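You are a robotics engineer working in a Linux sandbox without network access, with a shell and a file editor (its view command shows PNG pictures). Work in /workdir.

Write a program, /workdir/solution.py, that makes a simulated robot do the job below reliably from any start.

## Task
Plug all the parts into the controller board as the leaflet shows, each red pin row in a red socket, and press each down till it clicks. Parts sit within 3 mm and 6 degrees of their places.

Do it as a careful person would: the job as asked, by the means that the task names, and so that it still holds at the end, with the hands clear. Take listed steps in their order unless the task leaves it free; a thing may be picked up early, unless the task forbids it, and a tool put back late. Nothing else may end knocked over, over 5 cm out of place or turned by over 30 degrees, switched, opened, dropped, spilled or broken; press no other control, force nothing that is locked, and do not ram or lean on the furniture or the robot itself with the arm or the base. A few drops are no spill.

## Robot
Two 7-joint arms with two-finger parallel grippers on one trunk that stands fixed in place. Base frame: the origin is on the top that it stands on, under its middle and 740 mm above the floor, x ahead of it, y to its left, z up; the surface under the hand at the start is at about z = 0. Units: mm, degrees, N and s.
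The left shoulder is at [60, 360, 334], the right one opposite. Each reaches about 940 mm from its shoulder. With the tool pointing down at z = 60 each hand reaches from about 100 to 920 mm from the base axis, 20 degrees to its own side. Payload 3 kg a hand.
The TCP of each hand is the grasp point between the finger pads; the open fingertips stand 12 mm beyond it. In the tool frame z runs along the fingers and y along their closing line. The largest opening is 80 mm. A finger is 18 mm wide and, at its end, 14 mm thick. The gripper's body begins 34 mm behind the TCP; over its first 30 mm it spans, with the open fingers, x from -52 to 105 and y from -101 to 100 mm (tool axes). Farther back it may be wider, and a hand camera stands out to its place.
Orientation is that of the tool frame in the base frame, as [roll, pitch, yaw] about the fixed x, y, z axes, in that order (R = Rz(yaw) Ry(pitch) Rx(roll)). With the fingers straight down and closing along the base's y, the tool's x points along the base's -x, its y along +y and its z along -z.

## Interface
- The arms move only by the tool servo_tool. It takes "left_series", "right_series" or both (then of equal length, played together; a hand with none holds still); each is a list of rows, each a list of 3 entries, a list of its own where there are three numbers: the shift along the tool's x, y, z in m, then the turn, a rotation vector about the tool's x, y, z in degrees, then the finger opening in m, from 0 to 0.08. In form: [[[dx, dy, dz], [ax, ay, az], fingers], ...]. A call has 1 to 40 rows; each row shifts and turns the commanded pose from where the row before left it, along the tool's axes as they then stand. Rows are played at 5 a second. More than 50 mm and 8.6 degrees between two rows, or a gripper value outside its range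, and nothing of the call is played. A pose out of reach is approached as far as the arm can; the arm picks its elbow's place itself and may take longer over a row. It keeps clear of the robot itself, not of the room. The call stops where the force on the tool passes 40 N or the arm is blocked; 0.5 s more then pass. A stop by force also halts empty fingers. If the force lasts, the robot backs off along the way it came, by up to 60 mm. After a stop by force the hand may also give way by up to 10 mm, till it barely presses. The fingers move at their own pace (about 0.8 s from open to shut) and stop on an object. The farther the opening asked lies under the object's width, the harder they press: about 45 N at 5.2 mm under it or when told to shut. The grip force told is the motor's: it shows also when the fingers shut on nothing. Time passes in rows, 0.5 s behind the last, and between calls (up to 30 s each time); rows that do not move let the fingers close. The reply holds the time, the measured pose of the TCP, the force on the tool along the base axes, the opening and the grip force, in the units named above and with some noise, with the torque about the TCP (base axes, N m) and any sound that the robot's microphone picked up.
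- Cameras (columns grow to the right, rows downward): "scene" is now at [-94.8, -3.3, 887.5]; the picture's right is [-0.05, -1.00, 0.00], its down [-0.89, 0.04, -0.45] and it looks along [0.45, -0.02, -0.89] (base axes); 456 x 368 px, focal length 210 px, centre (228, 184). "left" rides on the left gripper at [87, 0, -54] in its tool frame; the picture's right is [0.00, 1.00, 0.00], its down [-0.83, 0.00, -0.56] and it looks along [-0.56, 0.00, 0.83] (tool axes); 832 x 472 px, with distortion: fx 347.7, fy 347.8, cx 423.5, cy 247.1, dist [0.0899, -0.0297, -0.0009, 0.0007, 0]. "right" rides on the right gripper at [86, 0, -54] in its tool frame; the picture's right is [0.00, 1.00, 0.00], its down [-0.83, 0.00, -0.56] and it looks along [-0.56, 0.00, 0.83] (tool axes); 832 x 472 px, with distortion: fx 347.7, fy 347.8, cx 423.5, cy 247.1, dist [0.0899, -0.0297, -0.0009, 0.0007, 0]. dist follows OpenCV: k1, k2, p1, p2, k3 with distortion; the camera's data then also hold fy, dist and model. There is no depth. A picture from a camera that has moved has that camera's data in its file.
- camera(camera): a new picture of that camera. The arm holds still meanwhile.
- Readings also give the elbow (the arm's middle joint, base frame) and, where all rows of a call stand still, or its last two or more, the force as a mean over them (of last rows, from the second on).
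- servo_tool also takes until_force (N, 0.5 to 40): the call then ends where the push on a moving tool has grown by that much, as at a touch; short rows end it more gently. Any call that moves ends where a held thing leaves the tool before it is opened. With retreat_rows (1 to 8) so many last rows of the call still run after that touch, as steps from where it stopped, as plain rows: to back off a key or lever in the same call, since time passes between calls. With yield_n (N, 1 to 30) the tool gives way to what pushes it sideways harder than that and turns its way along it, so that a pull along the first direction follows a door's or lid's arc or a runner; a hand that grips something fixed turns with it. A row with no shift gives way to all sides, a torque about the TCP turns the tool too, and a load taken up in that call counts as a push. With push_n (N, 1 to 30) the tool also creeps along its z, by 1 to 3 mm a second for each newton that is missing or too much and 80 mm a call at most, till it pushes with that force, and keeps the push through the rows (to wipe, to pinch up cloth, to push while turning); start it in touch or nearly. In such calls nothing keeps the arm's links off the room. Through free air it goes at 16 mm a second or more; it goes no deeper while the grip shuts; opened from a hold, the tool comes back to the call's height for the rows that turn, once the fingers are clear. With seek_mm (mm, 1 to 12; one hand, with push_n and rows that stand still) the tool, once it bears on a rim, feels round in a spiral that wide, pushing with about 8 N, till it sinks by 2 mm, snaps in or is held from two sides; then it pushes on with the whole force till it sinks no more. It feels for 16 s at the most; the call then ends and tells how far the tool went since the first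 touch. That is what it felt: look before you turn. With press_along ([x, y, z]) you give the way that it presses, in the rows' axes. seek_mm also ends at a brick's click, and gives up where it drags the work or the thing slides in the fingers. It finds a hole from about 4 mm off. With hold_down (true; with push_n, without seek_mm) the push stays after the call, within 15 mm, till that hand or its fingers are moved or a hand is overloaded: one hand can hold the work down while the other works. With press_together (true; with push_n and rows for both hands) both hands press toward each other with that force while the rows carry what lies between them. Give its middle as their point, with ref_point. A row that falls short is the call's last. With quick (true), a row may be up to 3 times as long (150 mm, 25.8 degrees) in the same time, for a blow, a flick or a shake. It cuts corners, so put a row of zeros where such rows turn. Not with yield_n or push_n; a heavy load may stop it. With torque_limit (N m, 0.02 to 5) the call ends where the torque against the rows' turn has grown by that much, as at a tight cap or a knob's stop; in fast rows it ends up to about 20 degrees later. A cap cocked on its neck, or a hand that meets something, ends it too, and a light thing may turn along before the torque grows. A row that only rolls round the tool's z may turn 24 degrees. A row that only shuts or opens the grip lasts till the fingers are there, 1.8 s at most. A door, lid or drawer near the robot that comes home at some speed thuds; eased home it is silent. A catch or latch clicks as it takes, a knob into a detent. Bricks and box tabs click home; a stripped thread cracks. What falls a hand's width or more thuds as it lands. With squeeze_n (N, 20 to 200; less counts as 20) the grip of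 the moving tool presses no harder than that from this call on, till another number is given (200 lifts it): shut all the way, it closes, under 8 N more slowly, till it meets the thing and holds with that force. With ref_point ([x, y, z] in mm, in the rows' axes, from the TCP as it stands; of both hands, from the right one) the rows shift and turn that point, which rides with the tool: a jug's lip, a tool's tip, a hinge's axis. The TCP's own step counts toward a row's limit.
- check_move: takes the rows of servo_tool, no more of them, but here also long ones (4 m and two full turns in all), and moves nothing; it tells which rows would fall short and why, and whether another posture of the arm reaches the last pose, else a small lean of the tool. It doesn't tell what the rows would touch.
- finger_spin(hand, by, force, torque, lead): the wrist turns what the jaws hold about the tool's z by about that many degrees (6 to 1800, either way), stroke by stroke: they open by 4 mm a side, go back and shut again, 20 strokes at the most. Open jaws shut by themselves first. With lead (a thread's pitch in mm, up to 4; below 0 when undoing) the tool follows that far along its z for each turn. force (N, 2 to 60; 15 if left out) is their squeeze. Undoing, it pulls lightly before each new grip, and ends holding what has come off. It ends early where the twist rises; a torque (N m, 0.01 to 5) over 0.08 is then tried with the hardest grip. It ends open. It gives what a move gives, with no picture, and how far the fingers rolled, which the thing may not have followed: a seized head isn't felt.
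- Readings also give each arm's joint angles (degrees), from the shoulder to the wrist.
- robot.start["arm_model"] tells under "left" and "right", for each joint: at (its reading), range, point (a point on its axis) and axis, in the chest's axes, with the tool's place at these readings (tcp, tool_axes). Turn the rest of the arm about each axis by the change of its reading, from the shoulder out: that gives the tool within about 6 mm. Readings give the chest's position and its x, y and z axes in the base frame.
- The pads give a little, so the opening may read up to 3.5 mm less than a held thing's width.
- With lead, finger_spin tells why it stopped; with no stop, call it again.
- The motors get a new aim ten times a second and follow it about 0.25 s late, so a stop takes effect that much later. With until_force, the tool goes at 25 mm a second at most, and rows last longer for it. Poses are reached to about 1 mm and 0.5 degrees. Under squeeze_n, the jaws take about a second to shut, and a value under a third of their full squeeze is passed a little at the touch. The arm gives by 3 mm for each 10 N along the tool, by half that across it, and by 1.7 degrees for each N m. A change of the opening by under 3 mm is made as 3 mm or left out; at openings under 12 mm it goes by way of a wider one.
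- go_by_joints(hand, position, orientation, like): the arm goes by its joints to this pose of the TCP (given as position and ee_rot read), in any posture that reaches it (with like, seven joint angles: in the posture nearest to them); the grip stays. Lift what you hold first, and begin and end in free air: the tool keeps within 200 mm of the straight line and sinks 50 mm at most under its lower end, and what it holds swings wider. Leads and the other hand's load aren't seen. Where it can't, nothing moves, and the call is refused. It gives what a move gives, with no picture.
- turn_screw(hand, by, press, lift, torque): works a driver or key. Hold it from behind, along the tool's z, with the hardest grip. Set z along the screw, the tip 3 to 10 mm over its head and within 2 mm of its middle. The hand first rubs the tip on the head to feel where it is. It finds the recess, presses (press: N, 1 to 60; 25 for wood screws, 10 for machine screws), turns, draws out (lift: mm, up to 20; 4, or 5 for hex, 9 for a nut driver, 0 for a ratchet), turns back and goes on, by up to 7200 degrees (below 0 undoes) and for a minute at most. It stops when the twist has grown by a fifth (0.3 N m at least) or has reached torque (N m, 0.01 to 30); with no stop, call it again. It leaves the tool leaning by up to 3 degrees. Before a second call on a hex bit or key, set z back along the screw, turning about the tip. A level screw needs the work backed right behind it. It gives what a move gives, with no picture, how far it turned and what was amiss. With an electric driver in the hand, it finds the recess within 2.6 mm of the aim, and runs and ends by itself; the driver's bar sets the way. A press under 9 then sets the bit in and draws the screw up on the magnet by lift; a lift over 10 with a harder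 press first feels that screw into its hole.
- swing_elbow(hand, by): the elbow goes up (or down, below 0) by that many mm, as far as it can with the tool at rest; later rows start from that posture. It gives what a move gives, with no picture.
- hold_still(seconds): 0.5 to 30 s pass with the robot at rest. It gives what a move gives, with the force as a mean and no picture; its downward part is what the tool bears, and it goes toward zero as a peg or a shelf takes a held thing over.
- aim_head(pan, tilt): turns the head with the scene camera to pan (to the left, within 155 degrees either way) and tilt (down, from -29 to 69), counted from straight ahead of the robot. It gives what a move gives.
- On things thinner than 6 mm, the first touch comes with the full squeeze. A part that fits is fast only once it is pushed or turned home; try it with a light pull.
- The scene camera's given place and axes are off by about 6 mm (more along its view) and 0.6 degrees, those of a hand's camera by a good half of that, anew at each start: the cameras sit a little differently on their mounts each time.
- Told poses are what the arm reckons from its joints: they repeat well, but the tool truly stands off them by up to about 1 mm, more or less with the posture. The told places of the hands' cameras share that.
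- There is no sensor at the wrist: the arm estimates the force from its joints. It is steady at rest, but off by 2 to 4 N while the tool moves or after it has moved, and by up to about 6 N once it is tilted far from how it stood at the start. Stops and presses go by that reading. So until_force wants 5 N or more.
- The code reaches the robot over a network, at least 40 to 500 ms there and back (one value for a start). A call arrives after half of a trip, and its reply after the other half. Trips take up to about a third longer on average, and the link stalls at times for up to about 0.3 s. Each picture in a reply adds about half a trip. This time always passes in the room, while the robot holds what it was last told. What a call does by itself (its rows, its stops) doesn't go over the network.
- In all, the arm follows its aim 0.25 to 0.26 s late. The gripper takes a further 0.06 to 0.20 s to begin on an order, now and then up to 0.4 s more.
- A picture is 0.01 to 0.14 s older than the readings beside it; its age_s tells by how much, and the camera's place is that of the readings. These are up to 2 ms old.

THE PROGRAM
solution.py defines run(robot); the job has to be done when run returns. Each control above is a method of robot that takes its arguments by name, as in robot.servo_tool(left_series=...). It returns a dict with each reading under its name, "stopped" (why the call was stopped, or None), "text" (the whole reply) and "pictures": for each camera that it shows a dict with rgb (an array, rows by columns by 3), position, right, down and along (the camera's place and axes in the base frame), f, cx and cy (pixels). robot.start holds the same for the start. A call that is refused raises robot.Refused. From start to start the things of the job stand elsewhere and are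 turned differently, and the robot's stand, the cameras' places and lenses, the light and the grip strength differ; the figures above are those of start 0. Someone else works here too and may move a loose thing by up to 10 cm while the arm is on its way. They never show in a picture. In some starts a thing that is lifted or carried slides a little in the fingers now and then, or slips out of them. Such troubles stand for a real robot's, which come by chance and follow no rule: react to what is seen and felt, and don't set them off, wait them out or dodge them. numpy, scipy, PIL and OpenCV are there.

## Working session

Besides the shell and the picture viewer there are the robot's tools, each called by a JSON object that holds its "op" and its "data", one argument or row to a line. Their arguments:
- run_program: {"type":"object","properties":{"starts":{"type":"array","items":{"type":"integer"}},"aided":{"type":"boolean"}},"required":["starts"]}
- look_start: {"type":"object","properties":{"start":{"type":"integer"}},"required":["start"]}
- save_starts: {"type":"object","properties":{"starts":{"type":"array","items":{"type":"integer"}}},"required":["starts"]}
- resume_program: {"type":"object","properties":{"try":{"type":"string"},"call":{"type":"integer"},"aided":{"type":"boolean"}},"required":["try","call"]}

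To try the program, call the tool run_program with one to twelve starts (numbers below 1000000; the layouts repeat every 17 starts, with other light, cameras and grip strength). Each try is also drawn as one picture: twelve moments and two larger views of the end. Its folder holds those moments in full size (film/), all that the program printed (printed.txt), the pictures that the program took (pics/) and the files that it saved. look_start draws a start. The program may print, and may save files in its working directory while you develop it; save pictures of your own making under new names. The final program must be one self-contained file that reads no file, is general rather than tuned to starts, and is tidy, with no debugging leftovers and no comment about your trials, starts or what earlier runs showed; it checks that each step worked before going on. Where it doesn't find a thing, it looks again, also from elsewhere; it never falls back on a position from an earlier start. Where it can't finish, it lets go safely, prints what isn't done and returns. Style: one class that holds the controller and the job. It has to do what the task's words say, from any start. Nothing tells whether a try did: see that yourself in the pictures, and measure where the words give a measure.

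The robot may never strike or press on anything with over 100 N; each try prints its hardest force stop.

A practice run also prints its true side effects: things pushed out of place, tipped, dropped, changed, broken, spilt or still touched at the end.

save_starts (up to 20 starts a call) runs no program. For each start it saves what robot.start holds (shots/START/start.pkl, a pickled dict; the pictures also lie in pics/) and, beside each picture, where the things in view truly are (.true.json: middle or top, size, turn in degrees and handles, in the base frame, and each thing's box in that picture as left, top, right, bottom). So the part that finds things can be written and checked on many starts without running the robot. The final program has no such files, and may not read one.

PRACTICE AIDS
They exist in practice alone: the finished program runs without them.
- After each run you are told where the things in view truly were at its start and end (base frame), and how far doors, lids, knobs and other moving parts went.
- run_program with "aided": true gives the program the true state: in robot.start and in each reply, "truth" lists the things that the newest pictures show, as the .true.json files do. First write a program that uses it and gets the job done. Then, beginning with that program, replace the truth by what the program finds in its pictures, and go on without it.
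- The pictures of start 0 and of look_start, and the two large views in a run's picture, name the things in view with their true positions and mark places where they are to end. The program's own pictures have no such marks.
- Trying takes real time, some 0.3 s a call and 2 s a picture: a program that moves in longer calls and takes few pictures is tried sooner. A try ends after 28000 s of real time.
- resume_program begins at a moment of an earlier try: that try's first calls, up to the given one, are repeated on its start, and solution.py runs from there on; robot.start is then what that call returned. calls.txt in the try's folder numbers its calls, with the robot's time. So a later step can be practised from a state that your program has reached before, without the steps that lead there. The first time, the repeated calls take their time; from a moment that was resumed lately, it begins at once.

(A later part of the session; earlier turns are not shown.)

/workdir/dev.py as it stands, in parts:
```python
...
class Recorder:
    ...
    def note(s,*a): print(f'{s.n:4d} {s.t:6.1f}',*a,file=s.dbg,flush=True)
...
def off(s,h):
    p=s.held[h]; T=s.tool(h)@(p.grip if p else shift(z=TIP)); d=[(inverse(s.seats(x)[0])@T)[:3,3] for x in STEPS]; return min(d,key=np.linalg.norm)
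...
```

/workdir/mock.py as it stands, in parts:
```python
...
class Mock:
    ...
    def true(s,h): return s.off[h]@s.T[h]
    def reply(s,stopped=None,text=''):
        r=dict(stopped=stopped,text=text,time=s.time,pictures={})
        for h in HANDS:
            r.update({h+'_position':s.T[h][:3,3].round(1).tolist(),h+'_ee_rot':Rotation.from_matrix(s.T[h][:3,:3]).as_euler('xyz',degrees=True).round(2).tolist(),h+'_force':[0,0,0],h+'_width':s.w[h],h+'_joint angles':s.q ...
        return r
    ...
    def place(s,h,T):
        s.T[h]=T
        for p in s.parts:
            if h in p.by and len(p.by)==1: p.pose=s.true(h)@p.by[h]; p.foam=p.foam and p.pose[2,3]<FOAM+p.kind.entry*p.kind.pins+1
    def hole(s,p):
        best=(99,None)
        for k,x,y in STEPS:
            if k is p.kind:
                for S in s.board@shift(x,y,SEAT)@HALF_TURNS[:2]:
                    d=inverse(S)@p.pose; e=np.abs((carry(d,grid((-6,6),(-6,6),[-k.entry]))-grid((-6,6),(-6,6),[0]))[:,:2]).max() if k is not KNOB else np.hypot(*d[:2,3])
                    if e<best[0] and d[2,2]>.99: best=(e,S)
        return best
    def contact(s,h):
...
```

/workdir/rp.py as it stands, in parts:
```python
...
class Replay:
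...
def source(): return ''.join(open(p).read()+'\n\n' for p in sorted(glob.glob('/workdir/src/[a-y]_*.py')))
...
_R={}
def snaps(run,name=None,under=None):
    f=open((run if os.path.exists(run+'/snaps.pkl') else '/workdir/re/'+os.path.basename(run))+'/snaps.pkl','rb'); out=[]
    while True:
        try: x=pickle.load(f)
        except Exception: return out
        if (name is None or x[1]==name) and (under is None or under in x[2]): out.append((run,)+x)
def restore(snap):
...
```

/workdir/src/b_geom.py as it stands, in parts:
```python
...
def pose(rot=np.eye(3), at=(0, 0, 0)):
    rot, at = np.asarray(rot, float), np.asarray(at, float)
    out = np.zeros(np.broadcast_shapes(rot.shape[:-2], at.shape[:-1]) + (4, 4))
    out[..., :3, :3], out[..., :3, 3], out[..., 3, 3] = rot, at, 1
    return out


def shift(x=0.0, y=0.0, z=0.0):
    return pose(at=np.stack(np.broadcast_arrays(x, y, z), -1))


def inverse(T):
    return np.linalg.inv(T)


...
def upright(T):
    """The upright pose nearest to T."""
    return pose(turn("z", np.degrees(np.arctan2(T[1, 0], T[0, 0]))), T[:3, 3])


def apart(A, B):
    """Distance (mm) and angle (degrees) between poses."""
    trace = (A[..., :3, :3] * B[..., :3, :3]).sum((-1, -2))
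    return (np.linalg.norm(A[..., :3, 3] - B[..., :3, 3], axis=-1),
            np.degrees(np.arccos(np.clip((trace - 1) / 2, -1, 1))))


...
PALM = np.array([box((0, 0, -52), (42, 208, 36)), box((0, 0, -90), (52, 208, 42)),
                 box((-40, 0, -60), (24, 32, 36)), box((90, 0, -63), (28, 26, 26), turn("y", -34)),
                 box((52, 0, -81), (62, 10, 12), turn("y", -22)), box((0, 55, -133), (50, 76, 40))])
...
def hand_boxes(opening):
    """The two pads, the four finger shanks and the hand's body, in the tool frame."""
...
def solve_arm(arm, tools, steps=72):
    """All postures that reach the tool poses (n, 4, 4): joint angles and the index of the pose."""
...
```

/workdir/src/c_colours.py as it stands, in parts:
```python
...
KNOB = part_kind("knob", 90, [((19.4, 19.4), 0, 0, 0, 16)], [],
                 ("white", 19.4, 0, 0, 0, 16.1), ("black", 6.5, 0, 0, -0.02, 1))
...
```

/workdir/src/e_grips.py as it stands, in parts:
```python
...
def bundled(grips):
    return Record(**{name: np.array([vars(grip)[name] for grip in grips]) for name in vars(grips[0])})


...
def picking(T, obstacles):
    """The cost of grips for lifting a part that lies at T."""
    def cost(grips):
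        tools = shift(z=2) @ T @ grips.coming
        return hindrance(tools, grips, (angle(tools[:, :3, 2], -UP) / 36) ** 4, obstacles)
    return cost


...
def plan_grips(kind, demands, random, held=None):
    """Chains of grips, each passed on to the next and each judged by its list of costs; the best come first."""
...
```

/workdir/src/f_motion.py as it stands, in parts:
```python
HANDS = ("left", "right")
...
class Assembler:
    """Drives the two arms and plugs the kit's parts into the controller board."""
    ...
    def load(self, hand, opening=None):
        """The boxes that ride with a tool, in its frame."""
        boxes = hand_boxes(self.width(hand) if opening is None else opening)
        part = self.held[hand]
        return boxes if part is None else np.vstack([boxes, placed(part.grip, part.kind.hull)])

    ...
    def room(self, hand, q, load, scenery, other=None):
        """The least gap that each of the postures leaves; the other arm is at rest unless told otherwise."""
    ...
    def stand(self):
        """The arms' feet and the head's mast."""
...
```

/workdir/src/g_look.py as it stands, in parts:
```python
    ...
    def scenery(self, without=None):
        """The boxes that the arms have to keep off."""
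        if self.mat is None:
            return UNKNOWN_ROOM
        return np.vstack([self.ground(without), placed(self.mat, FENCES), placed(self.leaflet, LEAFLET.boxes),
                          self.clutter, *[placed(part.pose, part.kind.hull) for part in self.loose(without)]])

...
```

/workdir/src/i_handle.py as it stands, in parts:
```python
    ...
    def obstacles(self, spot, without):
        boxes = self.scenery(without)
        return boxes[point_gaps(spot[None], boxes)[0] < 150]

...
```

```bash
cd /workdir && cat src/j_job.py src/z_run.py; cat dev.py e6.py smoke.py build.py; cat mock.py
```

```text
    # ----- plugging in -----

    def sight_socket(self, view, step):
        """Correct the board's pose by what a picture shows round a step's socket."""
        seat = self.seats(step)[0]
        patches = cuts([view], corners(box(seat[:3, 3] - 6 * UP, (110, 100, 12), seat[:3, :3])), 0,
                       self.around(board=False))
        need(patches, "its socket is out of sight")
        boards = [align(SOCKETS, patches, self.board, (2, 2, 0.8), (0.3, 0.3, 1), smears=(2, 1, 0.5, 0, 0))]
        if edge_match(SOCKETS, patches, boards[0])[1] < 0.45:
            moved = climb(BOARD, patches, np.array([self.board] * 3), (4, 4, 1), (0.5, 0.5, 1), (2, 1, 0.7, 0.5))[0]
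            boards += [align(SOCKETS, patches, T, 5, 2, smears=(3, 2, 2, 1, 1, 0.5, 0, 0)) for T in (self.board, moved)]
        shares = [edge_match(SOCKETS, patches, T)[1] - 0.05 * (T is not boards[0]) for T in boards]
        need(max(shares) > 0.22, "the board is not where it was")
        self.move_board(boards[np.argmax(shares)])

    def line_up(self, hand, step, twin, side_views=()):
        """Look at a held part and its socket; returns the pose of the tool that would seat it."""
        view = self.look(hand)
        self.examine(hand, [view, *side_views])
        self.sight_socket(view, step)
        return self.seats(step)[twin] @ self.held[hand].hold.tool

    def height_in(self, step, T):
        """How high a part at T stands over a step's seat; infinite unless its pins are over their holes."""
        seat = alike(step[0], self.seats(step)[0], T)
        (x, y, z), turned = (inverse(seat) @ T)[:3, 3], apart(seat, T)[1]
        return max(z, turned / 3) if np.hypot(x, y) < 2.2 and z < step[0].entry + 1.5 and turned < 13 else np.inf

    def press(self, hand, force, goal):
        """Push straight down, step by step up to a force, and ease off as soon as something clicks."""
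        clicks, pauses = self.clicks, 0
        while self.clicks == clicks and pauses < 2 and self.tool(hand)[2, 3] > goal[2, 3] - 5:
            missing = force - np.linalg.norm(self.force(hand))
            pauses += missing < 3
            if not self.glide(hand, shift(z=-np.clip(0.25 * missing, 0.1, 3)) @ self.aim[hand], rest=1):
                break
        self.glide(hand, self.tool(hand))

    def seek(self, hand, mm):
        """Feel round for the holes under a light push."""
        self.glide(hand, rest=8, push_n=16, seek_mm=mm, press_along=(-self.tool(hand)[2, :3]).tolist())
        self.aim[hand] = shift(z=-0.3 * self.force(hand)[2]) @ self.tool(hand)

    def push_in(self, hand, goal, seek_mm):
        """Set a held part on its socket and press it in; tells whether it has clicked."""
        clicks, entered = self.clicks, goal[2, 3] + self.held[hand].kind.entry - 2
        self.glide(hand, shift(z=-1) @ goal, pace=1.5, until_force=6)
        if self.clicks == clicks:
            self.press(hand, 15, goal)
        if self.clicks == clicks and self.tool(hand)[2, 3] > entered:
            self.seek(hand, seek_mm)
        if self.clicks == clicks and self.tool(hand)[2, 3] < entered + 0.5:
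            self.press(hand, 35, goal)
        return self.clicks > clicks

    def plug_in(self, hand, step):
        """Press a held part into its socket and let go; tells whether the grip allowed that."""
        part, entry = self.held[hand], step[0].entry
        for attempt in range(3):
            q, cost, strain = self.seat_stances(hand, step, some_of(part.hold, None), part)
            twin = cost.argmin()
            if strain[twin, 0] > 7.5 or np.isinf(cost[twin, 0]):
                return False
            need(self.travel(hand, q[twin, 0]), "the arm finds no way to its socket")
            goal = self.line_up(hand, step, twin, self.side_view(hand) if attempt else [])
            for height in (entry + 5, entry + 2):
                strain = self.seat_cost(part, self.seats(step)[twin, None])(some_of(part.hold, None))[0]
                if strain > 11 or apart(self.tool(hand), goal)[1] > 25:
                    self.glide(hand, shift(z=30) @ self.aim[hand])
                    return False
                if not self.glide(hand, shift(z=height) @ goal, pace=5, until_force=9):
                    self.glide(hand, shift(z=30) @ self.aim[hand])
                    raise Setback("something is in the way over its socket")
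                goal = self.line_up(hand, step, twin) if height > entry + 3 else goal
            clicked = self.push_in(hand, goal, 1.5 + 0.5 * attempt)
            if not clicked:
                self.line_up(hand, step, twin)
            if clicked or self.height_in(step, self.tool(hand) @ part.grip) < entry - 2:
                self.let_go(hand)
                part.step, part.clicked, part.pose = step, clicked, self.seats(step)[twin]
                self.secure(part, [self.look(hand)])
                return True
            self.pull_free(hand, entry + 4)
            self.glide(hand, shift(z=25) @ self.aim[hand])
        raise Setback("its pins do not find the holes")

    def stands(self, part, views):
        """How high over its seat the pictures show a part; infinite if it is not in there, the right way round."""
        seat = alike(part.kind, self.seats(part.step)[0], part.pose)
        part.lead = min(part.lead, 30)
        found = self.measure(part, views, seat, ((0.7, 0.7, 1.5), 1.5), (3, 8))
        return self.height_in(part.step, found.pose) if found.edges > 3 and found.share > 0.12 else np.inf

    def press_home(self, part):
        """Press on a part's top with shut fingers."""
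        top = part.pose @ shift(z=corners(part.kind.hull)[..., 2].max())
        tools = top @ pose(turn("z", np.arange(0, 360, 30)) @ DOWN, TIP * UP)
        tight = crowding(box_gaps(placed(tools, hand_boxes(0)), self.obstacles(top[:3, 3], part)).min(1) - 3)
        tight += np.abs(tools[:, :3, 1] @ top[:3, int(part.kind.shape.size[0] > part.kind.shape.size[1])])
        offers = []
        for hand in HANDS:
            q, cost = self.stances(hand, shift(z=40) @ tools, tools, hand_boxes(0))
            k = (0.2 * cost + tight).argmin()
            offers.append((0.2 * cost[k] + tight[k], hand, q[k], tools[k]))
        cost, hand, q, tool = min(offers, key=lambda offer: offer[0])
        self.fingers(hand, 0)
        need(np.isfinite(cost) and self.travel(hand, q), "the arm finds no way to press it")
        if self.glide(hand, shift(z=8) @ tool, pace=5, until_force=9):
            clicks = self.clicks
            self.glide(hand, shift(z=-3) @ tool, pace=1.5, until_force=6)
            if self.clicks == clicks:
                self.press(hand, 35, tool)
            part.clicked |= self.clicks > clicks
        self.glide(hand, shift(z=40) @ tool)
        self.fingers(hand, 40)

    def secure(self, part, views):
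        """Make sure that a part is pressed home and sits right; otherwise it counts as loose again."""
        for attempt in range(4):
            height = self.stands(part, views)
            if height < 1.6 and (part.clicked or attempt > 1):
                return
            if attempt == 3 or (np.isinf(height) and attempt):
                break
            if np.isfinite(height) and (attempt or not part.clicked):
                self.press_home(part)
            views = self.close_views(part.pose[:3, 3])
        part.step, part.clicked = None, False
        raise Setback("it does not click home")

    # ----- the job -----

    def make_room(self, part):
        """Move the nearest loose part away from one that the fingers cannot get at."""
        others = [other for other in self.loose() if other is not part and apart(other.pose, part.pose)[0] < 90]
        for other in sorted(others, key=lambda other: apart(other.pose, part.pose)[0]):
            hand = self.inspect(other) and self.pick_up(other, None)
            if hand:
                return self.put_down(hand)

    def fit(self, step):
        """One attempt at a step of the leaflet."""
        part = self.locate(step[0])
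        for place in self.open_steps():
            if place[0] is part.kind and part.tries < 2 and np.isfinite(self.height_in(place, part.pose)):
                part.step, part.tries, part.pose = place, 2, alike(part.kind, self.seats(place)[0], part.pose)
                return self.secure(part, self.close_views(part.pose[:3, 3]))
        hand = self.pick_up(part, step)
        if hand is None:
            self.make_room(part)
        need(hand, "the fingers have no room round it")
        need(part.hold.rough < 1.5, "it has to be laid down where the fingers have more room")
        self.examine(hand, [self.look(hand)], fresh=True)
        for _ in range(5):
            if self.plug_in(hand, step):
                return
            hand = self.hand_over(hand, step)
        raise Setback("no grip on it suits its socket")

    def review(self):
        """Look the full board over once more, from two sides."""
        views = [view for x in (-55, 55) for view in self.close_views(carry(self.board, (x, 0, SEAT)))]
        for part in [part for part in self.parts if part.step]:
            spot = part.pose[:3, 3]
            self.secure(part, sorted(views, key=lambda view: angle(view.pose[:3, 2], spot - view.pose[:3, 3]))[:3])

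    def open_steps(self):
        return [step for step in STEPS if all(part.step != step for part in self.parts)]

    def assemble(self):
        """Work through the leaflet, trying each step again after a setback."""
        for jitter in (0, 25, 25):
            views = self.get_bearings(jitter)
            if views:
                break
        else:
            return "the board is nowhere to be seen"
        self.take_stock(views, first=True)
        setbacks = dict.fromkeys([*STEPS, None], 0)
        while True:
            step = next(iter(self.open_steps()), None)
            try:
                self.empty_hands()
                if setbacks[step] % 4 == 3:
                    self.start_afresh()
                if step is None:
                    return self.review()
                self.fit(step)
            except Setback as setback:
                setbacks[step] += 1
                if setbacks[step] == 12:
                    return str(setback)

    def finish(self, trouble):
        """Let go of everything, draw the arms back and tell what is not done."""
        with suppress(Setback):
            self.empty_hands()
        for hand in HANDS * 2:
            self.travel(hand, self.rest_posture(hand), other_stays=True)
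        for hand in HANDS:
            self.fingers(hand, 80)
        if trouble:
            print("Not plugged in:", ", ".join(step[0].name for step in self.open_steps()), "-", trouble)
        else:
            print("All parts are plugged in.")
def run(robot):
    assembler = Assembler(robot)
    assembler.finish(assembler.assemble())
# dev wrapper appended to the build: records the replies, traces methods, saves snapshots
import io, pickle, time, traceback, copy, os
class Recorder:
    def __init__(s,robot):
        s.robot=robot; s.start=robot.start; s.Refused=robot.Refused; s.n=0; s.out=open('calls.pkl','wb'); s.dbg=open('dbg.txt','w'); s.t=0; s.stack=[]
        s.put('start',{},robot.start)
    def put(s,name,kw,r):
        if isinstance(r,dict):
            r=dict(r); r['pictures']={c:{k:v for k,v in p.items() if k!='rgb'} for c,p in r.get('pictures',{}).items()}; s.t=r.get('time',s.t)
        pickle.dump((name,kw,r),s.out); s.out.flush()
    def __getattr__(s,name):
        def call(**kw):
            s.n+=1
            try: r=getattr(s.robot,name)(**kw)
            except s.Refused as e: s.put(name,kw,str(e)); s.note('REFUSED',name,str(e)[:200]); raise
            s.put(name,kw,r); t=r.get('text','')
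            if r.get('stopped') or 'heard' in t: s.note('  !',name,str(r.get('stopped')).split(': ',1)[-1][:60],t[t.find('heard'):][:30] if 'heard' in t else '')
            return r
        return call
    def note(s,*a): print(f'{s.n:4d} {s.t:6.1f}',*a,file=s.dbg,flush=True)
class Saver(pickle.Pickler):
    def persistent_id(s,o):
        if o is Record: return 'Record'
        if isinstance(o,Record):
            if any(o is k for k in KINDS): return o.name
            if 'image' in vars(o): return ('view',o.n,o.hand,o.pose.tolist(),0,o.robot.boxes.tolist())
def brief(v):
    if isinstance(v,np.ndarray):
        if v.shape==(4,4): return '<%s z%s y%.0f>'%(np.round(v[:3,3],1).tolist(),np.round(v[:3,2],2).tolist(),np.degrees(np.arctan2(v[1,0],v[0,0])))
        return str(np.round(v,1).tolist()) if v.size<8 else 'arr%s'%(v.shape,)
    if isinstance(v,Record):
        d=vars(v)
        if 'kind' in d: return d['kind'].name
        if 'name' in d: return d['name']
        if 'image' in d: return 'view'
        return '{'+' '.join(f'{k}={brief(x)}' for k,x in d.items() if k not in('patches','boxes','coming','touch','level'))+'}'
    if isinstance(v,(list,tuple)): return '['+' '.join(brief(x) for x in v[:6])+']'
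    if isinstance(v,(float,np.floating)): return f'{v:.2f}'
    return str(v)
QUIET={'tool','joints','width','load','room','stand','postures','rest_posture','ground','lying','scenery','around','glide','settle','swing','look','route','force','fingers','travel','socket','where','look_at','clearance','reachable','seats','loose','move_board','steer','steady_look','stances','obstacles','seat_cost','seat_stances','missing','top_view','patches_at','open_steps','back_off','close_views','survey','sight_pads','note_clutter','find_leaflet','sight_board','meeting'}
def desc(g): return f"[{'xyz'[np.abs(g.tool[:3,1]).argmax()]}{g.width:.0f}/{g.opening:.0f} a{angle(g.tool[:3,2],-UP):.0f} tip{np.round(carry(g.tool,(0,0,TIP)),0).astype(int).tolist()} sk{apart(g.tool,g.coming)[1]:.0f} c{g.cost:.1f}]"
def off(s,h):
    p=s.held[h]; T=s.tool(h)@(p.grip if p else shift(z=TIP)); d=[(inverse(s.seats(x)[0])@T)[:3,3] for x in STEPS]; return min(d,key=np.linalg.norm)
def traced(name,f):
    def g(s,*a,**k):
        R=s.robot; t=time.process_time(); R.depth=R.__dict__.get('depth',0)+1
        if name in SNAP and not s.robot.__dict__.get('nosnap') and R.__dict__.get('snap',True):
            fh=io.BytesIO(); sv=Saver(fh); sv.lens=s.lens; sv.dump(({k_:(v if k_!='reading' else {**v,'pictures':{}}) for k_,v in vars(s).items() if k_ not in('robot','lens','views')},{h:s.lens[h].light for h in HANDS},a,k))
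            with open('snaps.pkl','ab') as out: pickle.dump((R.n,name,list(R.stack),fh.getvalue()),out)
        R.stack.append(name)
        if name=='press': p0=off(s,a[0])
        try: r=f(s,*a,**k)
        except Setback as e: R.note(' '*R.depth+name,'SETBACK',e); raise
        finally: R.depth-=1; R.stack.pop()
        if name=='measure':
            d=inverse(a[2])@r.pose; R.note(' '*R.depth+'measure',len(a[1]),'d',np.round(a[2][:3,:3]@d[:3,3],1).tolist(),'%.1f deg e%.1f sh%.2f m%.1f sp%.1f seen%.2f lead%.0f'%(apart(d,np.eye(4))[1],r.edges,r.share,r.mean,r.spill,r.seen,r.lead))
        elif name=='sight_socket': R.note(' '*R.depth+'board',brief(s.board),'%.2f'%np.degrees(np.arctan2(s.board[1,0],s.board[0,0])))
        elif name in('choose_grip','choose_meeting') and r:
            g=r[1] if name=='choose_grip' else r[0]; R.note(' '*R.depth+name,brief(a[0]),r[0] if name=='choose_grip' else '',desc(g),f'({time.process_time()-t:.0f})')
        elif name=='inspect': R.note(' '*R.depth+name,brief(a[0]),brief(a[0].pose),'lead%.0f'%a[0].lead,r,f'({time.process_time()-t:.0f})')
        elif name=='grasp': R.note(' '*R.depth+name,a[0],'w',s.width(a[0]),s.reading[a[0]+'_grasp_force'],'F',s.reading[a[0]+'_force'],'short',np.round((inverse(s.tool(a[0]))@a[3])[:3,3],1).tolist())
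        elif name=='reach': R.note(' '*R.depth+name,brief(a[2]) if len(a)>2 else '','dz %.1f'%(r-a[1])[2,3] if r is not None else 'FAIL '+str(np.round((inverse(a[1])@s.tool(a[0]))[:3,3],1)))
        elif name=='press': R.note(' '*R.depth+name,a[1],k,r,'from',np.round(p0,1).tolist(),'to',np.round(off(s,a[0]),1).tolist())
        elif name not in QUIET|{'fit','examine','line_up','let_go','pick_up','locate','secure','plug_in','pull_free'} or (name in('travel','look_at') and not r): R.note(' '*R.depth+name,*[brief(x) for x in a],'->',brief(r),f'({time.process_time()-t:.1f})')
        return r
    return g
SNAP={'fit','measure','sight_socket','choose_grip','choose_meeting','inspect','plug_in','examine','sits','take_stock','travel','put_down'}
_look=Assembler.look
def _numbered(s,h):
    v=_look(s,h); v.n=s.robot.n; return v
Assembler.look=_numbered
for _n,_f in list(vars(Assembler).items()):
    if callable(_f) and not _n.startswith('_') and _n not in QUIET-{'travel','look_at'}: setattr(Assembler,_n,traced(_n,_f))
LIMIT,GIVEUP=1300,3
class Dev(Assembler):
    count=None
    def fit(s,step):
        if s.reading['time']>LIMIT: raise TimeoutError('dev limit')
        s.robot.note('FIT',STEPS.index(step),step[0].name)
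        s.robot.count[step]=s.robot.count.get(step,0)+1
        return Assembler.fit(s,step)
    def open_steps(s): return [x for x in Assembler.open_steps(s) if s.robot.count.get(x,0)<GIVEUP]
def run(robot):
    R=Recorder(robot); R.count={}; s=Dev(R)
    try: s.finish(s.assemble())
    except Exception: traceback.print_exc(file=R.dbg); R.dbg.flush(); print(traceback.format_exc()[-200:])
    print(round(s.reading['time']),s.clicks,round(time.process_time()),[STEPS.index(x) for x in Assembler.open_steps(s)],list(R.count.values()))
# runs the built solution.py (as the runner loads it) on the mock; argv: layout, sim-time limit
import sys,os,runpy
from rp import *
exec(source()); exec(open('mock.py').read())
S=int(sys.argv[1]); s,V,truth=cached(S); P=pickle.load(open(f'cache/{S}_parts.pkl','rb')); KN={k.name:k for k in KINDS}
D=pickle.load(open(f'cache/{S}.pkl','rb')); st=Replay(D['run']).start; s.board=s.mat=upright(shift(z=-s.mat[2,3])@s.mat)
m=Mock(st,s.mat,s.leaflet,[(KN[n],grounded(KN[n],T,s.ground())) for n,T in P['parts']],seed=S)
G=runpy.run_path('solution.py'); os.makedirs(f'mock/{S}',exist_ok=True); os.chdir(f'mock/{S}'); os.system('rm -f snap_*')
G['run'].__globals__.update(G)
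if len(sys.argv)>2: G['run'].__globals__['LIMIT']=float(sys.argv[2])
G['run'](m); print(S,m.log)
import sys
parts=sys.argv[1:]
src=''
for p in parts:
    t=open(p).read().rstrip('\n'); src=(src[:-1] if t.startswith('    ') else src)+t+'\n\n\n'
open('solution.py','w').write(src.rstrip('\n')+'\n')
compile(src,'solution.py','exec')
# kinematic stand-in for the robot, with pictures drawn from the box models; exec'd after the solution source
import pickle
class Mock:
    class Refused(Exception): pass
    def __init__(s,start,mat,leaflet,parts,seed=0,err=1.0):
        s.rnd=np.random.default_rng(seed); s.mat=mat; s.board=mat@twist([*s.rnd.normal(0,.5,2),0,0,0,s.rnd.normal(0,.004)]); s.leaflet=leaflet
        s.parts=[Record(kind=k,pose=T,by={},seated=False,foam=T[2,2]>.98 and T[2,3]>17) for k,T in parts]; s.base=start; s.time=0; s.log=[]
        s.arm={h:read_arm(start,h) for h in HANDS}; s.q={h:np.array(start[h+'_joint angles'],float) for h in HANDS}
        s.T={h:arm_shape(s.arm[h],s.q[h][None])[0][0] for h in HANDS}; s.w={h:80. for h in HANDS}; s.ask=dict(s.w)
        s.lens={h:read_lens(start['pictures'][h]) for h in HANDS}
        s.mount={h:inverse(pose(Rotation.from_euler('xyz',start[h+'_ee_rot'],degrees=True).as_matrix(),start[h+'_position']))@told_pose(start['pictures'][h]) for h in HANDS}
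        s.err={h:twist(s.rnd.normal(0,1,6)*np.repeat([2,.004],3)*err) for h in HANDS}; s.off={h:shift(*s.rnd.normal(0,.5,3)*err) for h in HANDS}
        s.start={**start,**s.reply(),'pictures':{h:s.picture(h,False) for h in HANDS}}
    def true(s,h): return s.off[h]@s.T[h]
    def reply(s,stopped=None,text=''):
        r=dict(stopped=stopped,text=text,time=s.time,pictures={})
        for h in HANDS:
            r.update({h+'_position':s.T[h][:3,3].round(1).tolist(),h+'_ee_rot':Rotation.from_matrix(s.T[h][:3,:3]).as_euler('xyz',degrees=True).round(2).tolist(),h+'_force':[0,0,0],h+'_width':s.w[h],h+'_joint angles':s.q[h].round(1).tolist(),h+'_grasp_force':0})
        return r
    def picture(s,h,real=True):
        p=dict(s.base['pictures'][h]); C=s.T[h]@s.mount[h]; p.update(position=C[:3,3],right=C[:3,0],down=C[:3,1],along=C[:3,2])
        if not real: return p
        W=[(np.eye(4),TABLE),(s.mat,TRAY),(s.board,BOARD),(s.leaflet,LEAFLET),(s.mat,shape_of(('yellow',(150,100),472,180,0,50)))]+[(x.pose,x.kind.shape) for x in s.parts]
        for g in HANDS: W+=[(s.true(g),finger_pads(s.w[g])),(s.true(g),shaped(hand_boxes(s.w[g])[2:(6 if g==h else None)],COLOUR['white']))]
        W=joined(*W); v=Record(lens=s.lens[h],pose=s.true(h)@s.mount[h]@s.err[h],image=np.zeros((472,832,3),np.float32),robot=NOTHING)
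        pt=patch_of(v,np.zeros(2,int),v.lens.size,1,NOTHING,2); d,f=draw(pt,W.boxes)
        shade=(0.7+0.3*np.abs(W.boxes[:,:3,2])).ravel(); col=np.repeat(PAINTS[W.colour],3,0)*shade[:,None]
        im=np.vstack([col,[.5,.5,.5]]).astype(np.float32)[f]; im=blur(cv2.resize(im,(832,472),interpolation=cv2.INTER_AREA),.7)
        p['rgb']=(np.clip(im+s.rnd.normal(0,.008,im.shape),0,1)*255).astype(np.uint8); return p
    def camera(s,camera):
        s.time+=.35; s.last=s.picture(camera); return dict(stopped=None,text='',time=s.time,pictures={camera:s.last})
    def place(s,h,T):
        s.T[h]=T
        for p in s.parts:
            if h in p.by and len(p.by)==1: p.pose=s.true(h)@p.by[h]; p.foam=p.foam and p.pose[2,3]<FOAM+p.kind.entry*p.kind.pins+1
    def hole(s,p):
        best=(99,None)
        for k,x,y in STEPS:
            if k is p.kind:
                for S in s.board@shift(x,y,SEAT)@HALF_TURNS[:2]:
                    d=inverse(S)@p.pose; e=np.abs((carry(d,grid((-6,6),(-6,6),[-k.entry]))-grid((-6,6),(-6,6),[0]))[:,:2]).max() if k is not KNOB else np.hypot(*d[:2,3])
                    if e<best[0] and d[2,2]>.99: best=(e,S)
        return best
    def contact(s,h):
        B=placed(s.true(h),hand_boxes(s.w[h])); G=np.vstack([TABLE.boxes,placed(s.mat,TRAY.boxes),placed(s.leaflet,LEAFLET.boxes)]); BH=placed(s.board,BOARD_HULL)
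        o=OTHER[h]; O=placed(s.true(o),hand_boxes(s.w[o])); others=[placed(p.pose,p.kind.hull) for p in s.parts if h not in p.by]
        for name,X in (('ground',G),('board',BH),('other hand',O),('part',np.vstack(others))):
            if box_gaps(B,X,1).min()<-.15: return name
        for p in s.parts:
            if h in p.by and len(p.by)==1:
                H=placed(p.pose,p.kind.hull); e,S=s.hole(p)
                if e<.7:
                    if (inverse(S)@p.pose)[2,3]<(1 if p.kind is KNOB else p.kind.entry-2.5): return 'in socket'
                elif box_gaps(H,BH,1).min()<-.15: return 'held on board'
                if box_gaps(H[:p.kind.solid] if p.foam else H,G,1).min()<-1.5: return 'held on ground'
                if box_gaps(H,np.vstack([O]+others),1).min()<-.5: return 'held on other'
    def grip(s,h,w):
        if abs(w-s.ask[h])<.01: return
        s.ask[h]=w; s.time+=.8; mine=[p for p in s.parts if h in p.by]
        if w>s.w[h]:
            s.w[h]=w
            for p in mine:
                del p.by[h]
                for g in p.by: p.by[g]=inverse(s.true(g))@p.pose
                if not p.by and s.hole(p)[0]>.7:
                    fall=box_gaps(placed(p.pose,p.kind.hull),np.vstack([TABLE.boxes,placed(s.mat,TRAY.boxes),placed(s.board,BOARD_HULL)]),300).min(); p.pose=shift(z=-max(fall,0))@p.pose
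                    if fall>3: s.log.append(('DROP',p.kind.name,round(fall),s.time))
            return
        if mine: return
        for p in s.parts:
            L=inverse(s.true(h))@p.pose
            if np.linalg.norm(L[:3,3])>70: continue
            for it in range(2):
                o=grid(np.arange(-8.75,9,.5),[0],np.arange(-5.25,12,.5)); H=placed(L,p.kind.shape.boxes if p.kind is KNOB else p.kind.hull)
                a=first_hit(o+[0,-s.w[h]/2-.5,0],np.array([0,1.,0]),H)[0]; b=first_hit(o+[0,s.w[h]/2+.5,0],np.array([0,-1.,0]),H)[0]
                if not np.isfinite(a.min()) or a.min()>s.w[h] or b.min()>s.w[h] or min(a.min(),b.min())<-1: break
                c=o[np.isfinite(a)].mean(0); lo,hi=a.min()-s.w[h]/2-.5,s.w[h]/2+.5-b.min()
                if it==0:
                    ax=L[:3,:3].T[np.abs(L[1,:3]).argmax()] if p.kind is not KNOB else unit(np.array([0,1.,0])-L[:3,2]*L[1,2]); ax=ax*np.sign(ax[1]); L=shift(*c)@twist([0,0,0,*np.cross(ax,[0,1,0])])@shift(*-c)@L
                elif hi-lo>w:
                    p.by[h]=shift(y=-(lo+hi)/2)@L; s.w[h]=hi-lo-1; p.seated=False
                    if len(p.by)==1: p.pose=s.true(h)@p.by[h]
                    return
        s.w[h]=w
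    def servo_tool(s,left_series=None,right_series=None,until_force=None,push_n=None,seek_mm=None,**kw):
        h='left' if left_series else 'right'; rows=left_series or right_series; assert len(rows)<=40; s.time+=.8; stop=None; text=''
        for d,a,w in rows:
            assert np.linalg.norm(d)<=.05 and np.linalg.norm(a)<=8.6 and 0<=w<=.08
            s.time+=max(.2,np.linalg.norm(d)*40 if until_force else 0); n=int(np.linalg.norm(d)*1000/(.5 if until_force else 8))+1; T0=s.T[h]
            if np.any(d) or np.any(a):
                was=s.contact(h)
                for k in range(1,n+1):
                    s.place(h,T0@twist(np.r_[np.multiply(d,1000),np.radians(a)]*k/n)); c=s.contact(h)
                    if c and c!=was: stop='force: '+c; break
                path=follow(s.arm[h],s.q[h],s.T[h])
                if path is None: s.place(h,T0); s.log.append(('short',s.time)); break
                s.q[h]=path[-1]
                if stop:
                    if not until_force: s.log.append(('HIT',h,stop,s.time))
                    break
            s.grip(h,w*1000)
        if push_n:
            s.time+=3; mine=[p for p in s.parts if h in p.by]
            for p in mine or [p for p in s.parts if np.linalg.norm(p.pose[:2,3]-s.T[h][:2,3])<25]:
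                e,S=s.hole(p)
                if e<.7+(seek_mm or 0) and not p.seated:
                    if p.kind is KNOB: S=pose(upright(p.pose)[:3,:3],S[:3,3])
                    if mine: s.place(h,pose(s.T[h][:3,:3],s.T[h][:3,3]+S[:3,3]-p.pose[:3,3])); p.by[h]=inverse(s.true(h))@S
                    p.pose=S; p.seated=True; text='heard: snap'; s.log.append(('snap',p.kind.name,round(e,1),int(apart(S,s.board)[1]),round(s.time)))
        return s.reply(stop,text)
    def go_by_joints(s,hand,position,orientation,like):
        q0=s.q[hand]; q=np.array(like); s.time+=np.abs(q-q0).max()/45+1; n=int(np.abs(q-q0).max()/3)+2; was=s.contact(hand)
        for k in np.linspace(0,1,n)[1:]:
            s.q[hand]=q0+k*(q-q0); s.place(hand,arm_shape(s.arm[hand],s.q[hand][None])[0][0]); c=s.contact(hand)
            if c and c!=was: s.log.append(('HIT swing',hand,c,s.time)); return s.reply('force: '+c)
        return s.reply()
    def hold_still(s,seconds): s.time+=seconds; return s.reply()
```

```bash
cd /workdir && cat ed.py && python3 - <<'E'
s=open('mock.py').read()
s=s.replace("s.T={h:arm_shape","s.deep={h:0. for h in HANDS}; s.T={h:arm_shape")
s=s.replace("h+'_force':[0,0,0]","h+'_force':[0,0,3.3*s.deep[h]]")
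s=s.replace("""            if np.any(d) or np.any(a):
                was=s.contact(h)
""","""            dz=(T0[:3,:3]@d)[2]*1000
            if s.deep[h]>0 and dz>0:
                back=min(dz,s.deep[h]); s.deep[h]-=back; d=d-T0[2,:3]*back/1000
            elif not until_force and not push_n and -3.1<dz<-.01 and s.contact(h):
                s.deep[h]-=dz; d=[0,0,0]; a=[0,0,0]
                if s.deep[h]>4: text=s.snap(h,0) or text
            if np.any(d) or np.any(a):
                was=s.contact(h)
""")
a=s.index("        if push_n:"); b=s.index("    def go_by_joints")
s=s[:a]+"""        if push_n: s.time+=10; text=s.snap(h,seek_mm or 0); s.deep[h]=push_n/3.3
        return s.reply(stop,text)
    def snap(s,h,seek):
        mine=[p for p in s.parts if h in p.by]
        for p in mine or [p for p in s.parts if np.linalg.norm(p.pose[:2,3]-s.T[h][:2,3])<25]:
            e,S=s.hole(p)
            if e<.7+seek and not p.seated:
                if p.kind is KNOB: S=pose(upright(p.pose)[:3,:3],S[:3,3])
                if mine: s.deep[h]=max(0,s.deep[h]+S[2,3]-p.pose[2,3]); s.place(h,pose(s.T[h][:3,:3],s.T[h][:3,3]+S[:3,3]-p.pose[:3,3])); p.by[h]=inverse(s.true(h))@S
                p.pose=S; p.seated=True; s.log.append(('snap',p.kind.name,round(e,1),int(apart(S,s.board)[1]),round(s.time))); return 'heard: snap'
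        return ''
"""+s[b:]
open('mock.py','w').write(s)
s=open('dev.py').read()
s=s.replace("QUIET={'tool',","QUIET={'moved','listen','spacing','height_in','tool',")
s=s.replace("if name=='press': p0=off(s,a[0])","if name in('press','seek','push_in'): p0=off(s,a[0]); c0=s.clicks")
s=s.replace("elif name=='press': R.note(' '*R.depth+name,a[1],k,r,'from',np.round(p0,1).tolist(),'to',np.round(off(s,a[0]),1).tolist())","elif name in('press','seek','push_in'): R.note(' '*R.depth+name,a[1] if name!='push_in' else '','click' if s.clicks>c0 else '','from',np.round(p0,1).tolist(),'to',np.round(off(s,a[0]),1).tolist(),'F',s.reading[a[0]+'_force'])")
s=s.replace("'sits',","'stands',")
open('dev.py','w').write(s)
s=open('e6.py').read().replace("1300,3","2000,4"); open('e6.py','w').write(s)
E
export OMP_NUM_THREADS=1 OPENBLAS_NUM_THREADS=1; python3 build.py src/[a-y]_*.py dev.py e6.py && (timeout 560 python3 smoke.py 18 2000 > /tmp/s18.txt 2>&1 & timeout 560 python3 smoke.py 23 2000 > /tmp/s23.txt 2>&1; wait); tail -c 1500 /tmp/s18.txt; tail -c 1500 /tmp/s23.txt; tail -5 mock/18/dbg.txt mock/23/dbg.txt
```

```text
def sub(f,a,b):
    f=f if '/' in f or f.endswith('.py') else __import__('glob').glob(f'/workdir/src/{f}_*.py')[0]
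    s=open(f).read(); assert s.count(a)==1,(f,a,s.count(a)); open(f,'w').write(s.replace(a,b))
All parts are plugged in.
992 14 308 [] [1, 1, 1, 1, 1, 1, 1, 1, 1, 2, 1, 1, 1, 1]
18 [('snap', 'stepper driver', np.float64(0.1), 0, 115), ('snap', 'stepper driver', np.float64(0.1), 0, 160), ('snap', 'stepper driver', np.float64(0.1), 0, 234), ('snap', 'stepper driver', np.float64(0.2), 0, 311), ('snap', 'card reader', np.float64(0.1), 0, 395), ('snap', 'processor', np.float64(0.0), 0, 444), ('snap', 'display', np.float64(0.1), 0, 492), ('snap', 'relay', np.float64(0.1), 0, 535), ('snap', 'blue fuse', np.float64(0.2), 0, 611), ('snap', 'red fuse', np.float64(0.3), 180, 722), ('snap', 'short terminal plug', np.float64(0.1), 180, 795), ('snap', 'short terminal plug', np.float64(0.1), 180, 869), ('snap', 'long terminal plug', np.float64(0.1), 0, 914), ('snap', 'knob', np.float64(0.1), 60, 963)]
All parts are plugged in.
1146 13 439 [11] [1, 1, 1, 1, 1, 1, 1, 1, 1, 1, 2, 4, 1, 1]
23 [('snap', 'stepper driver', np.float64(0.2), 0, 87), ('snap', 'stepper driver', np.float64(0.1), 0, 163), ('snap', 'stepper driver', np.float64(0.1), 0, 238), ('snap', 'stepper driver', np.float64(0.2), 0, 312), ('snap', 'card reader', np.float64(0.1), 0, 393), ('snap', 'processor', np.float64(0.0), 0, 442), ('snap', 'display', np.float64(0.0), 0, 489), ('snap', 'relay', np.float64(0.1), 0, 536), ('snap', 'blue fuse', np.float64(0.8), 180, 663), ('snap', 'red fuse', np.float64(0.2), 180, 780), ('snap', 'short terminal plug', np.float64(0.2), 0, 924), ('snap', 'long terminal plug', np.float64(0.0), 0, 1068), ('snap', 'knob', np.float64(0.7), 61, 1118), ('HIT', 'left', 'force: held on board', np.float64(1119.2284624357494))]tail: option used in invalid context -- 5
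```

```bash
cd /workdir && awk '/FIT 10/,/FIT 12/' mock/23/dbg.txt | cut -c1-170 | head -70
```

```text
 569  798.2 FIT 10 short terminal plug
 576  807.0    inspect short terminal plug <[138.5, -238.9, 7.7] z[-0.27, -0.96, -0.0] y-8> lead0 True (2)
 576  807.0    choose_grip short terminal plug [short terminal plug 84 5] -> None (12.7)
 583  817.0    inspect knob <[194.6, -201.1, 19.1] z[-0.0, -0.0, 1.0] y-90> lead0 True (2)
 583  817.0     choose_grip knob left [y19/31 a1 tip[0, 0, 5] sk0 c0.5] (0)
 589  825.5     measure 1 d [-0.0, 0.3, 0.0] 0.4 deg e25.1 sh0.86 m3.0 sp0.0 seen1.01 lead0
 592  830.7     reach None dz 0.0
 593  832.5     grasp left w 18.28181573527065 0 F [0, 0, np.float64(0.0)] short [0.0, -0.0, 0.0]
 598  842.1   ! servo_tool held on ground 
 600  846.7    put_down left -> None (0.8)
 600  846.7   make_room short terminal plug -> None (4.5)
 600  846.7   fit SETBACK the fingers have no room round it
 600  846.7  empty_hands -> None (0.0)
 600  846.7 FIT 10 short terminal plug
 608  857.2    inspect short terminal plug <[313.4, -359.8, 13.4] z[0.0, -0.0, -1.0] y-147> lead0 True (2)
 608  857.2    choose_grip short terminal plug left [x15/27 a177 tip[0, -1, 4] sk0 c0.7] (5)
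 615  867.8    measure 1 d [0.0, 0.4, 0.0] 0.2 deg e45.0 sh0.95 m2.8 sp0.0 seen0.99 lead0
 618  873.0    reach None dz 0.0
 619  874.8    grasp left w 14.00000002057557 0 F [0, 0, np.float64(0.0)] short [-0.0, 0.0, -0.0]
 623  879.9    measure 1 d [0.0, -0.1, 0.0] 0.3 deg e35.2 sh0.85 m2.4 sp0.3 seen1.05 lead0
 623  879.9    choose_meeting left  [x15/25 a2 tip[0, 1, 9] sk0 c0.8] (3)
 632  894.7     measure 2 d [-0.0, 0.0, -0.1] 0.7 deg e33.4 sh0.85 m0.4 sp0.3 seen1.03 lead0
 632  894.7    measure 1 d [0.0, 0.0, -0.1] 0.0 deg e42.4 sh0.90 m0.3 sp0.4 seen1.00 lead0
 635  899.9    reach  dz 0.0
 636  901.7    grasp right w 14.000004338981737 0 F [0, 0, np.float64(0.0)] short [-0.0, 0.0, 0.0]
 642  909.2     measure 2 d [0.2, -0.4, 0.3] 0.4 deg e37.3 sh0.88 m1.7 sp0.3 seen1.05 lead0
 642  909.2   hand_over left [short terminal plug 84 5] -> right (5.6)
 646  915.6      measure 1 d [0.0, 0.0, 0.1] 0.5 deg e32.5 sh0.85 m0.5 sp0.3 seen1.11 lead0
 646  915.6     board <[282.9, -9.2, 0.2] z[-0.0, -0.0, 1.0] y-90> -90.13
 649  919.2      measure 1 d [-0.0, 0.0, -0.0] 0.1 deg e33.3 sh0.90 m0.4 sp0.3 seen1.10 lead0
 649  919.2     board <[282.9, -9.3, 0.1] z[-0.0, -0.0, 1.0] y-90> -90.17
 651  921.8   ! servo_tool in socket 
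 653  924.2   ! servo_tool None heard: snap
 654  925.2     press 15 click from [-0.0, 0.0, 4.3] to [0.2, -0.2, 0.2] F [0, 0, np.float64(0.0)]
 654  925.2    push_in  click from [-0.0, 0.0, 9.0] to [0.2, -0.2, 0.2] F [0, 0, np.float64(0.0)]
 658  930.9      measure 1 d [-0.0, -0.1, -0.0] 0.1 deg e34.3 sh0.90 m0.9 sp0.0 seen0.99 lead0
 658  930.9     stands short terminal plug [view] -> 0.05 (0.2)
 658  930.9  empty_hands -> None (0.0)
 658  930.9 FIT 11 short terminal plug
 668  944.1    inspect short terminal plug <[138.6, -238.9, 7.6] z[-0.27, -0.96, -0.0] y29> lead0 True (3)
 668  944.1    choose_grip short terminal plug [short terminal plug 84 -42] -> None (13.3)
 668  944.1   make_room short terminal plug -> None (0.0)
 668  944.1   fit SETBACK the fingers have no room round it
 668  944.1  empty_hands -> None (0.0)
 668  944.1 FIT 11 short terminal plug
 676  952.1    inspect short terminal plug <[138.6, -238.9, 7.6] z[-0.27, -0.96, -0.0] y127> lead0 True (2)
 676  952.1    choose_grip short terminal plug [short terminal plug 84 -42] -> None (13.2)
 676  952.1   make_room short terminal plug -> None (0.0)
 676  952.1   fit SETBACK the fingers have no room round it
 676  952.1  empty_hands -> None (0.0)
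 676  952.1 FIT 11 short terminal plug
 682  957.3    inspect short terminal plug <[138.6, -238.9, 7.7] z[-0.27, -0.96, -0.0] y-9> lead0 True (2)
 682  957.3    choose_grip short terminal plug [short terminal plug 84 -42] -> None (13.1)
 682  957.3   make_room short terminal plug -> None (0.0)
 682  957.3   fit SETBACK the fingers have no room round it
 682  957.3  empty_hands -> None (0.0)
 691  975.3    find_kit [view view] -> True (3.4)
 701  987.6    calibrate left -> [view view view] (5.1)
 717 1007.7    calibrate right -> [view view view] (5.9)
 723 1014.5   get_bearings -> [view view view view view view] (20.2)
 723 1014.5   take_stock [view view view view view view] -> None (16.3)
 723 1014.5  start_afresh -> None (36.5)
 723 1014.5 FIT 11 short terminal plug
 730 1024.5    inspect short terminal plug <[138.6, -238.9, 7.8] z[-0.27, -0.96, -0.0] y8> lead0 True (2)
 730 1024.5    choose_grip short terminal plug [short terminal plug 84 -42] -> None (13.0)
 730 1024.5   make_room short terminal plug -> None (0.0)
 730 1024.5   fit SETBACK the fingers have no room round it
 730 1024.5  empty_hands -> None (0.0)
 730 1024.5 FIT 12 long terminal plug
```

```bash
cd /workdir && cat rp.py && cat t22.py | head -30
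```

```text
# replay helpers: load(src) gives the solution's namespace; Replay feeds recorded replies
import pickle,glob,sys,os,numpy as np,cv2
cv2.setNumThreads(1)
def calls(run):
    f=open(run+'/calls.pkl','rb'); out=[]
    while True:
        try: out.append(pickle.load(f))
        except Exception: return out
_files={}
def picfile(run,n,c):
    if n==0: return f'{run}/pics/000_{c}.png'
    if run not in _files:
        F=sorted([f for f in glob.glob(run+'/pics/*.png') if not os.path.basename(f).startswith('000')],key=lambda f:int(os.path.basename(f).split('_')[0]))
        N=[k for k,x in enumerate(calls(run)) if x[0]=='camera']; _files[run]=dict(zip(N,F[-len(N):]))
    return _files[run][n]
def with_rgb(run,n,r):
    r=dict(r); r['pictures']={c:{**p,'rgb':cv2.imread(picfile(run,n,c))[...,::-1].copy()} for c,p in r.get('pictures',{}).items()}
    return r
class Replay:
    class Refused(Exception): pass
    class Done(Exception): pass
    def __init__(s,run,n=0,stop=10**9):
        s.run=os.path.abspath(run); s.C=calls(run); s.n=n; s.stop=stop; s.start=with_rgb(s.run,0,s.C[0][2])
    def __getattr__(s,name):
        def call(**kw):
            s.n+=1
            if s.n>=min(len(s.C),s.stop+1): raise s.Done()
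            nm,k,r=s.C[s.n]
            if nm!=name: raise s.Done(f'diverged at {s.n}: {nm} vs {name}')
            if isinstance(r,str): raise s.Refused(r)
            return with_rgb(s.run,s.n,r)
        return call
def mont(ims,n):
    ims=list(ims)
    while len(ims)%n: ims.append(ims[0]*0)
    return np.vstack([np.hstack(ims[i:i+n]) for i in range(0,len(ims),n)])
def source(): return ''.join(open(p).read()+'\n\n' for p in sorted(glob.glob('/workdir/src/[a-y]_*.py')))
def view_at(s,R,n):
    "the view of picture call n for assembler s"
    k=n
    while 'left_position' not in R.C[k][2]: k-=1
    s.reading=R.C[k][2]; R.n=n-1; s.robot=R
    return s.look(R.C[n][1]['camera'])
def show(v,shape,T,around,size=200,edges=True,border=3):
    g=sys.modules['__main__'].__dict__; cut,corners,placed,draw=(g[k] for k in('cut','corners','placed','draw'))
    p=cut(v,corners(placed(T,shape.boxes)),border,around,fine=4)
    if p is None: return np.zeros((size,size,3),np.uint8)
    d,f=draw(p,placed(T,shape.boxes)); lab=np.where((f>=0)&(d<p.hidden),shape.group[f//3]*3+f%3+1,0).astype(np.float32)
    n=max(p.image.shape[:2]); z=size/n; im=cv2.resize(p.image,None,fx=z,fy=z,interpolation=cv2.INTER_CUBIC); lab=cv2.resize(lab,im.shape[1::-1],interpolation=cv2.INTER_NEAREST)
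    e=(np.diff(lab,axis=0)[:,1:]!=0)|(np.diff(lab,axis=1)[1:]!=0); w=im[:-1,:-1]
    if edges: w[e]=w[e]*.5+np.array([0,.5,.5])
    out=np.zeros((size,size,3),np.float32); out[:im.shape[0],:im.shape[1]]=im[::-1,::-1][:size,:size]
    return (np.clip(out,0,1)**.75*255).astype(np.uint8)[...,::-1].copy()
def cached(S):
    g=sys.modules['__main__'].__dict__; D=pickle.load(open(f'/workdir/cache/{S}.pkl','rb')); R=Replay('/workdir/'+D['run']); s=g['Assembler'](R); vars(s).update(D['state'])
    for h in s.lens: s.lens[h].light=D['light'][h]
    for v in D['views']: v.image=v.image.astype(np.float32)/255; v.lens=s.lens[v.hand]
    return s,D['views'],D['truth']
import io,functools
@functools.lru_cache(64)
def _img(run,n,h): return cv2.imread(picfile(run,n,h))[...,::-1].astype(np.float32)/255
_R={}
def snaps(run,name=None,under=None):
    f=open((run if os.path.exists(run+'/snaps.pkl') else '/workdir/re/'+os.path.basename(run))+'/snaps.pkl','rb'); out=[]
    while True:
        try: x=pickle.load(f)
        except Exception: return out
        if (name is None or x[1]==name) and (under is None or under in x[2]): out.append((run,)+x)
def restore(snap):
    "assembler, args, kwargs at a snapshot"
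    g=sys.modules['__main__'].__dict__; run,n,name,stack,data=snap
    if run not in _R: R=Replay(run); _R[run]=(R,g['Assembler'](R))
    R,s0=_R[run]; s=object.__new__(g['Assembler']); vars(s).update(vars(s0)); R.n=n
    class L(pickle.Unpickler):
        def persistent_load(_,i):
            if i=='Record': return g['Record']
            if isinstance(i,str): return next(k for k in g['KINDS'] if k.name==i)
            return g['Record'](n=i[1],hand=i[2],pose=np.array(i[3]),tool=np.array(i[4]),robot=g['shaped'](np.array(i[5])),lens=s.lens[i[2]],image=_img(R.run,i[1],i[2]))
    state,light,a,k=L(io.BytesIO(data)).load(); vars(s).update(state)
    for h in light: s.lens[h].light=light[h]
    return s,a,k
from rp import *
exec(source())
np.set_printoptions(suppress=True,linewidth=200)
S=[x for run in sorted(glob.glob('runs/014_*')) for x in snaps(run,'measure','examine')]
print(len(S)); rnd=np.random.default_rng(int(sys.argv[1])); ims=[]
for i in sorted(rnd.choice(len(S),24,replace=False)):
    s,a,k=restore(S[i]); f=s.measure(*a,**k); part=a[0]
    for v in a[1][-1:]:
        im=np.hstack([show(v,part.kind.shape,f.pose,s.around(part),190,e,6) for e in (False,True)])
        cv2.putText(im,f'{S[i][0][-2:]}:{S[i][1]} e{f.edges:.0f} s{f.share:.2f} m{f.mean:.1f} sp{f.spill:.1f} {S[i][3][-2][:4]}',(2,12),0,.45,(0,255,0),1); ims.append(im)
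cv2.imwrite('/tmp/a.png',mont(ims,4))
```

```bash
cd /workdir && cat > t35.py <<'E'
from rp import *
exec(source())
np.set_printoptions(suppress=True,linewidth=200,precision=1)
import rp
S=[x for x in snaps('mock/23','choose_grip') if x[1]==668]
rp._R['mock/23']=None
D=pickle.load(open('cache/23.pkl','rb')); R=Replay(D['run']); rp._R['mock/23']=(R,Assembler(R))
s,a,k=restore(S[0]); part=a[0]
print(s.stand()[:,3:].reshape(-1,6))
pick=picking(part.pose,s.obstacles(part.pose[:3,3],part))
chains=plan_grips(part.kind,[[pick]],s.random)
print(len(chains))
first=bundled([c.grips[0] for c in chains]); tools=part.pose@first.coming
for hand in HANDS:
  arm=s.arms[hand]
  for t,c in zip(tools,chains):
    q,i=solve_arm(arm,(t@shift(z=-50))[None])
    q2,i=solve_arm(arm,t[None])
    r=s.room(hand,q,hand_boxes(30),s.scenery()) if len(q) else [np.nan]
    r2=s.room(hand,q2,PALM[-1:],s.scenery()) if len(q2) else [np.nan]
    print(hand,t[:3,2].round(2),t[:3,0].round(2),round(c.cost,1),len(q),len(q2),np.max(r).round(),np.max(r2).round())
E
python3 t35.py; python3 - <<'E'
import pickle
T=pickle.load(open('/workdir/cache/23.pkl','rb'))['truth']
print(T if not isinstance(T,list) else [(t.get('name'),t.get('middle') or t.get('top')) for t in T])
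E
```

```text
[[  12.     0.    60.    60.    60.    60. ]
 [ -10.     0.   450.    30.    30.   450. ]
 [  18.   360.    25.   115.    95.    25. ]
 [  60.   360.   166.9   65.    65.   166.9]
 [  60.   360.   273.9   62.5   62.5   60. ]
 [  18.  -360.    25.   115.    95.    25. ]
 [  60.  -360.   166.9   65.    65.   166.9]
 [  60.  -360.   273.9   62.5   62.5   60. ]]
5
left [ 0.1  0.  -1. ] [-0.3 -1.  -0. ] 1.0 17 17 -52.0 -19.0
left [ 0.1  0.  -1. ] [0.3 1.  0. ] 1.0 30 28 -52.0 -19.0
left [-0.  0. -1.] [-1.   0.3  0. ] 1.7 29 27 -46.0 -6.0
left [-0.1  0.  -1. ] [ 1.  -0.3 -0.1] 1.7 28 28 -38.0 -35.0
left [ 0.3 -0.1 -0.9] [ 0.9 -0.3  0.3] 2.1 30 33 -53.0 -41.0
right [ 0.1  0.  -1. ] [-0.3 -1.  -0. ] 1.0 0 4 nan -11.0
right [ 0.1  0.  -1. ] [0.3 1.  0. ] 1.0 0 3 nan -12.0
right [-0.  0. -1.] [-1.   0.3  0. ] 1.7 2 11 -46.0 -6.0
right [-0.1  0.  -1. ] [ 1.  -0.3 -0.1] 1.7 6 12 -38.0 -35.0
right [ 0.3 -0.1 -0.9] [ 0.9 -0.3  0.3] 2.1 0 16 nan -41.0Traceback (most recent call last):
  File "<stdin>", line 2, in <module>
AttributeError: Can't get attribute 'Record' on <module '__main__' from '<stdin>'>
```

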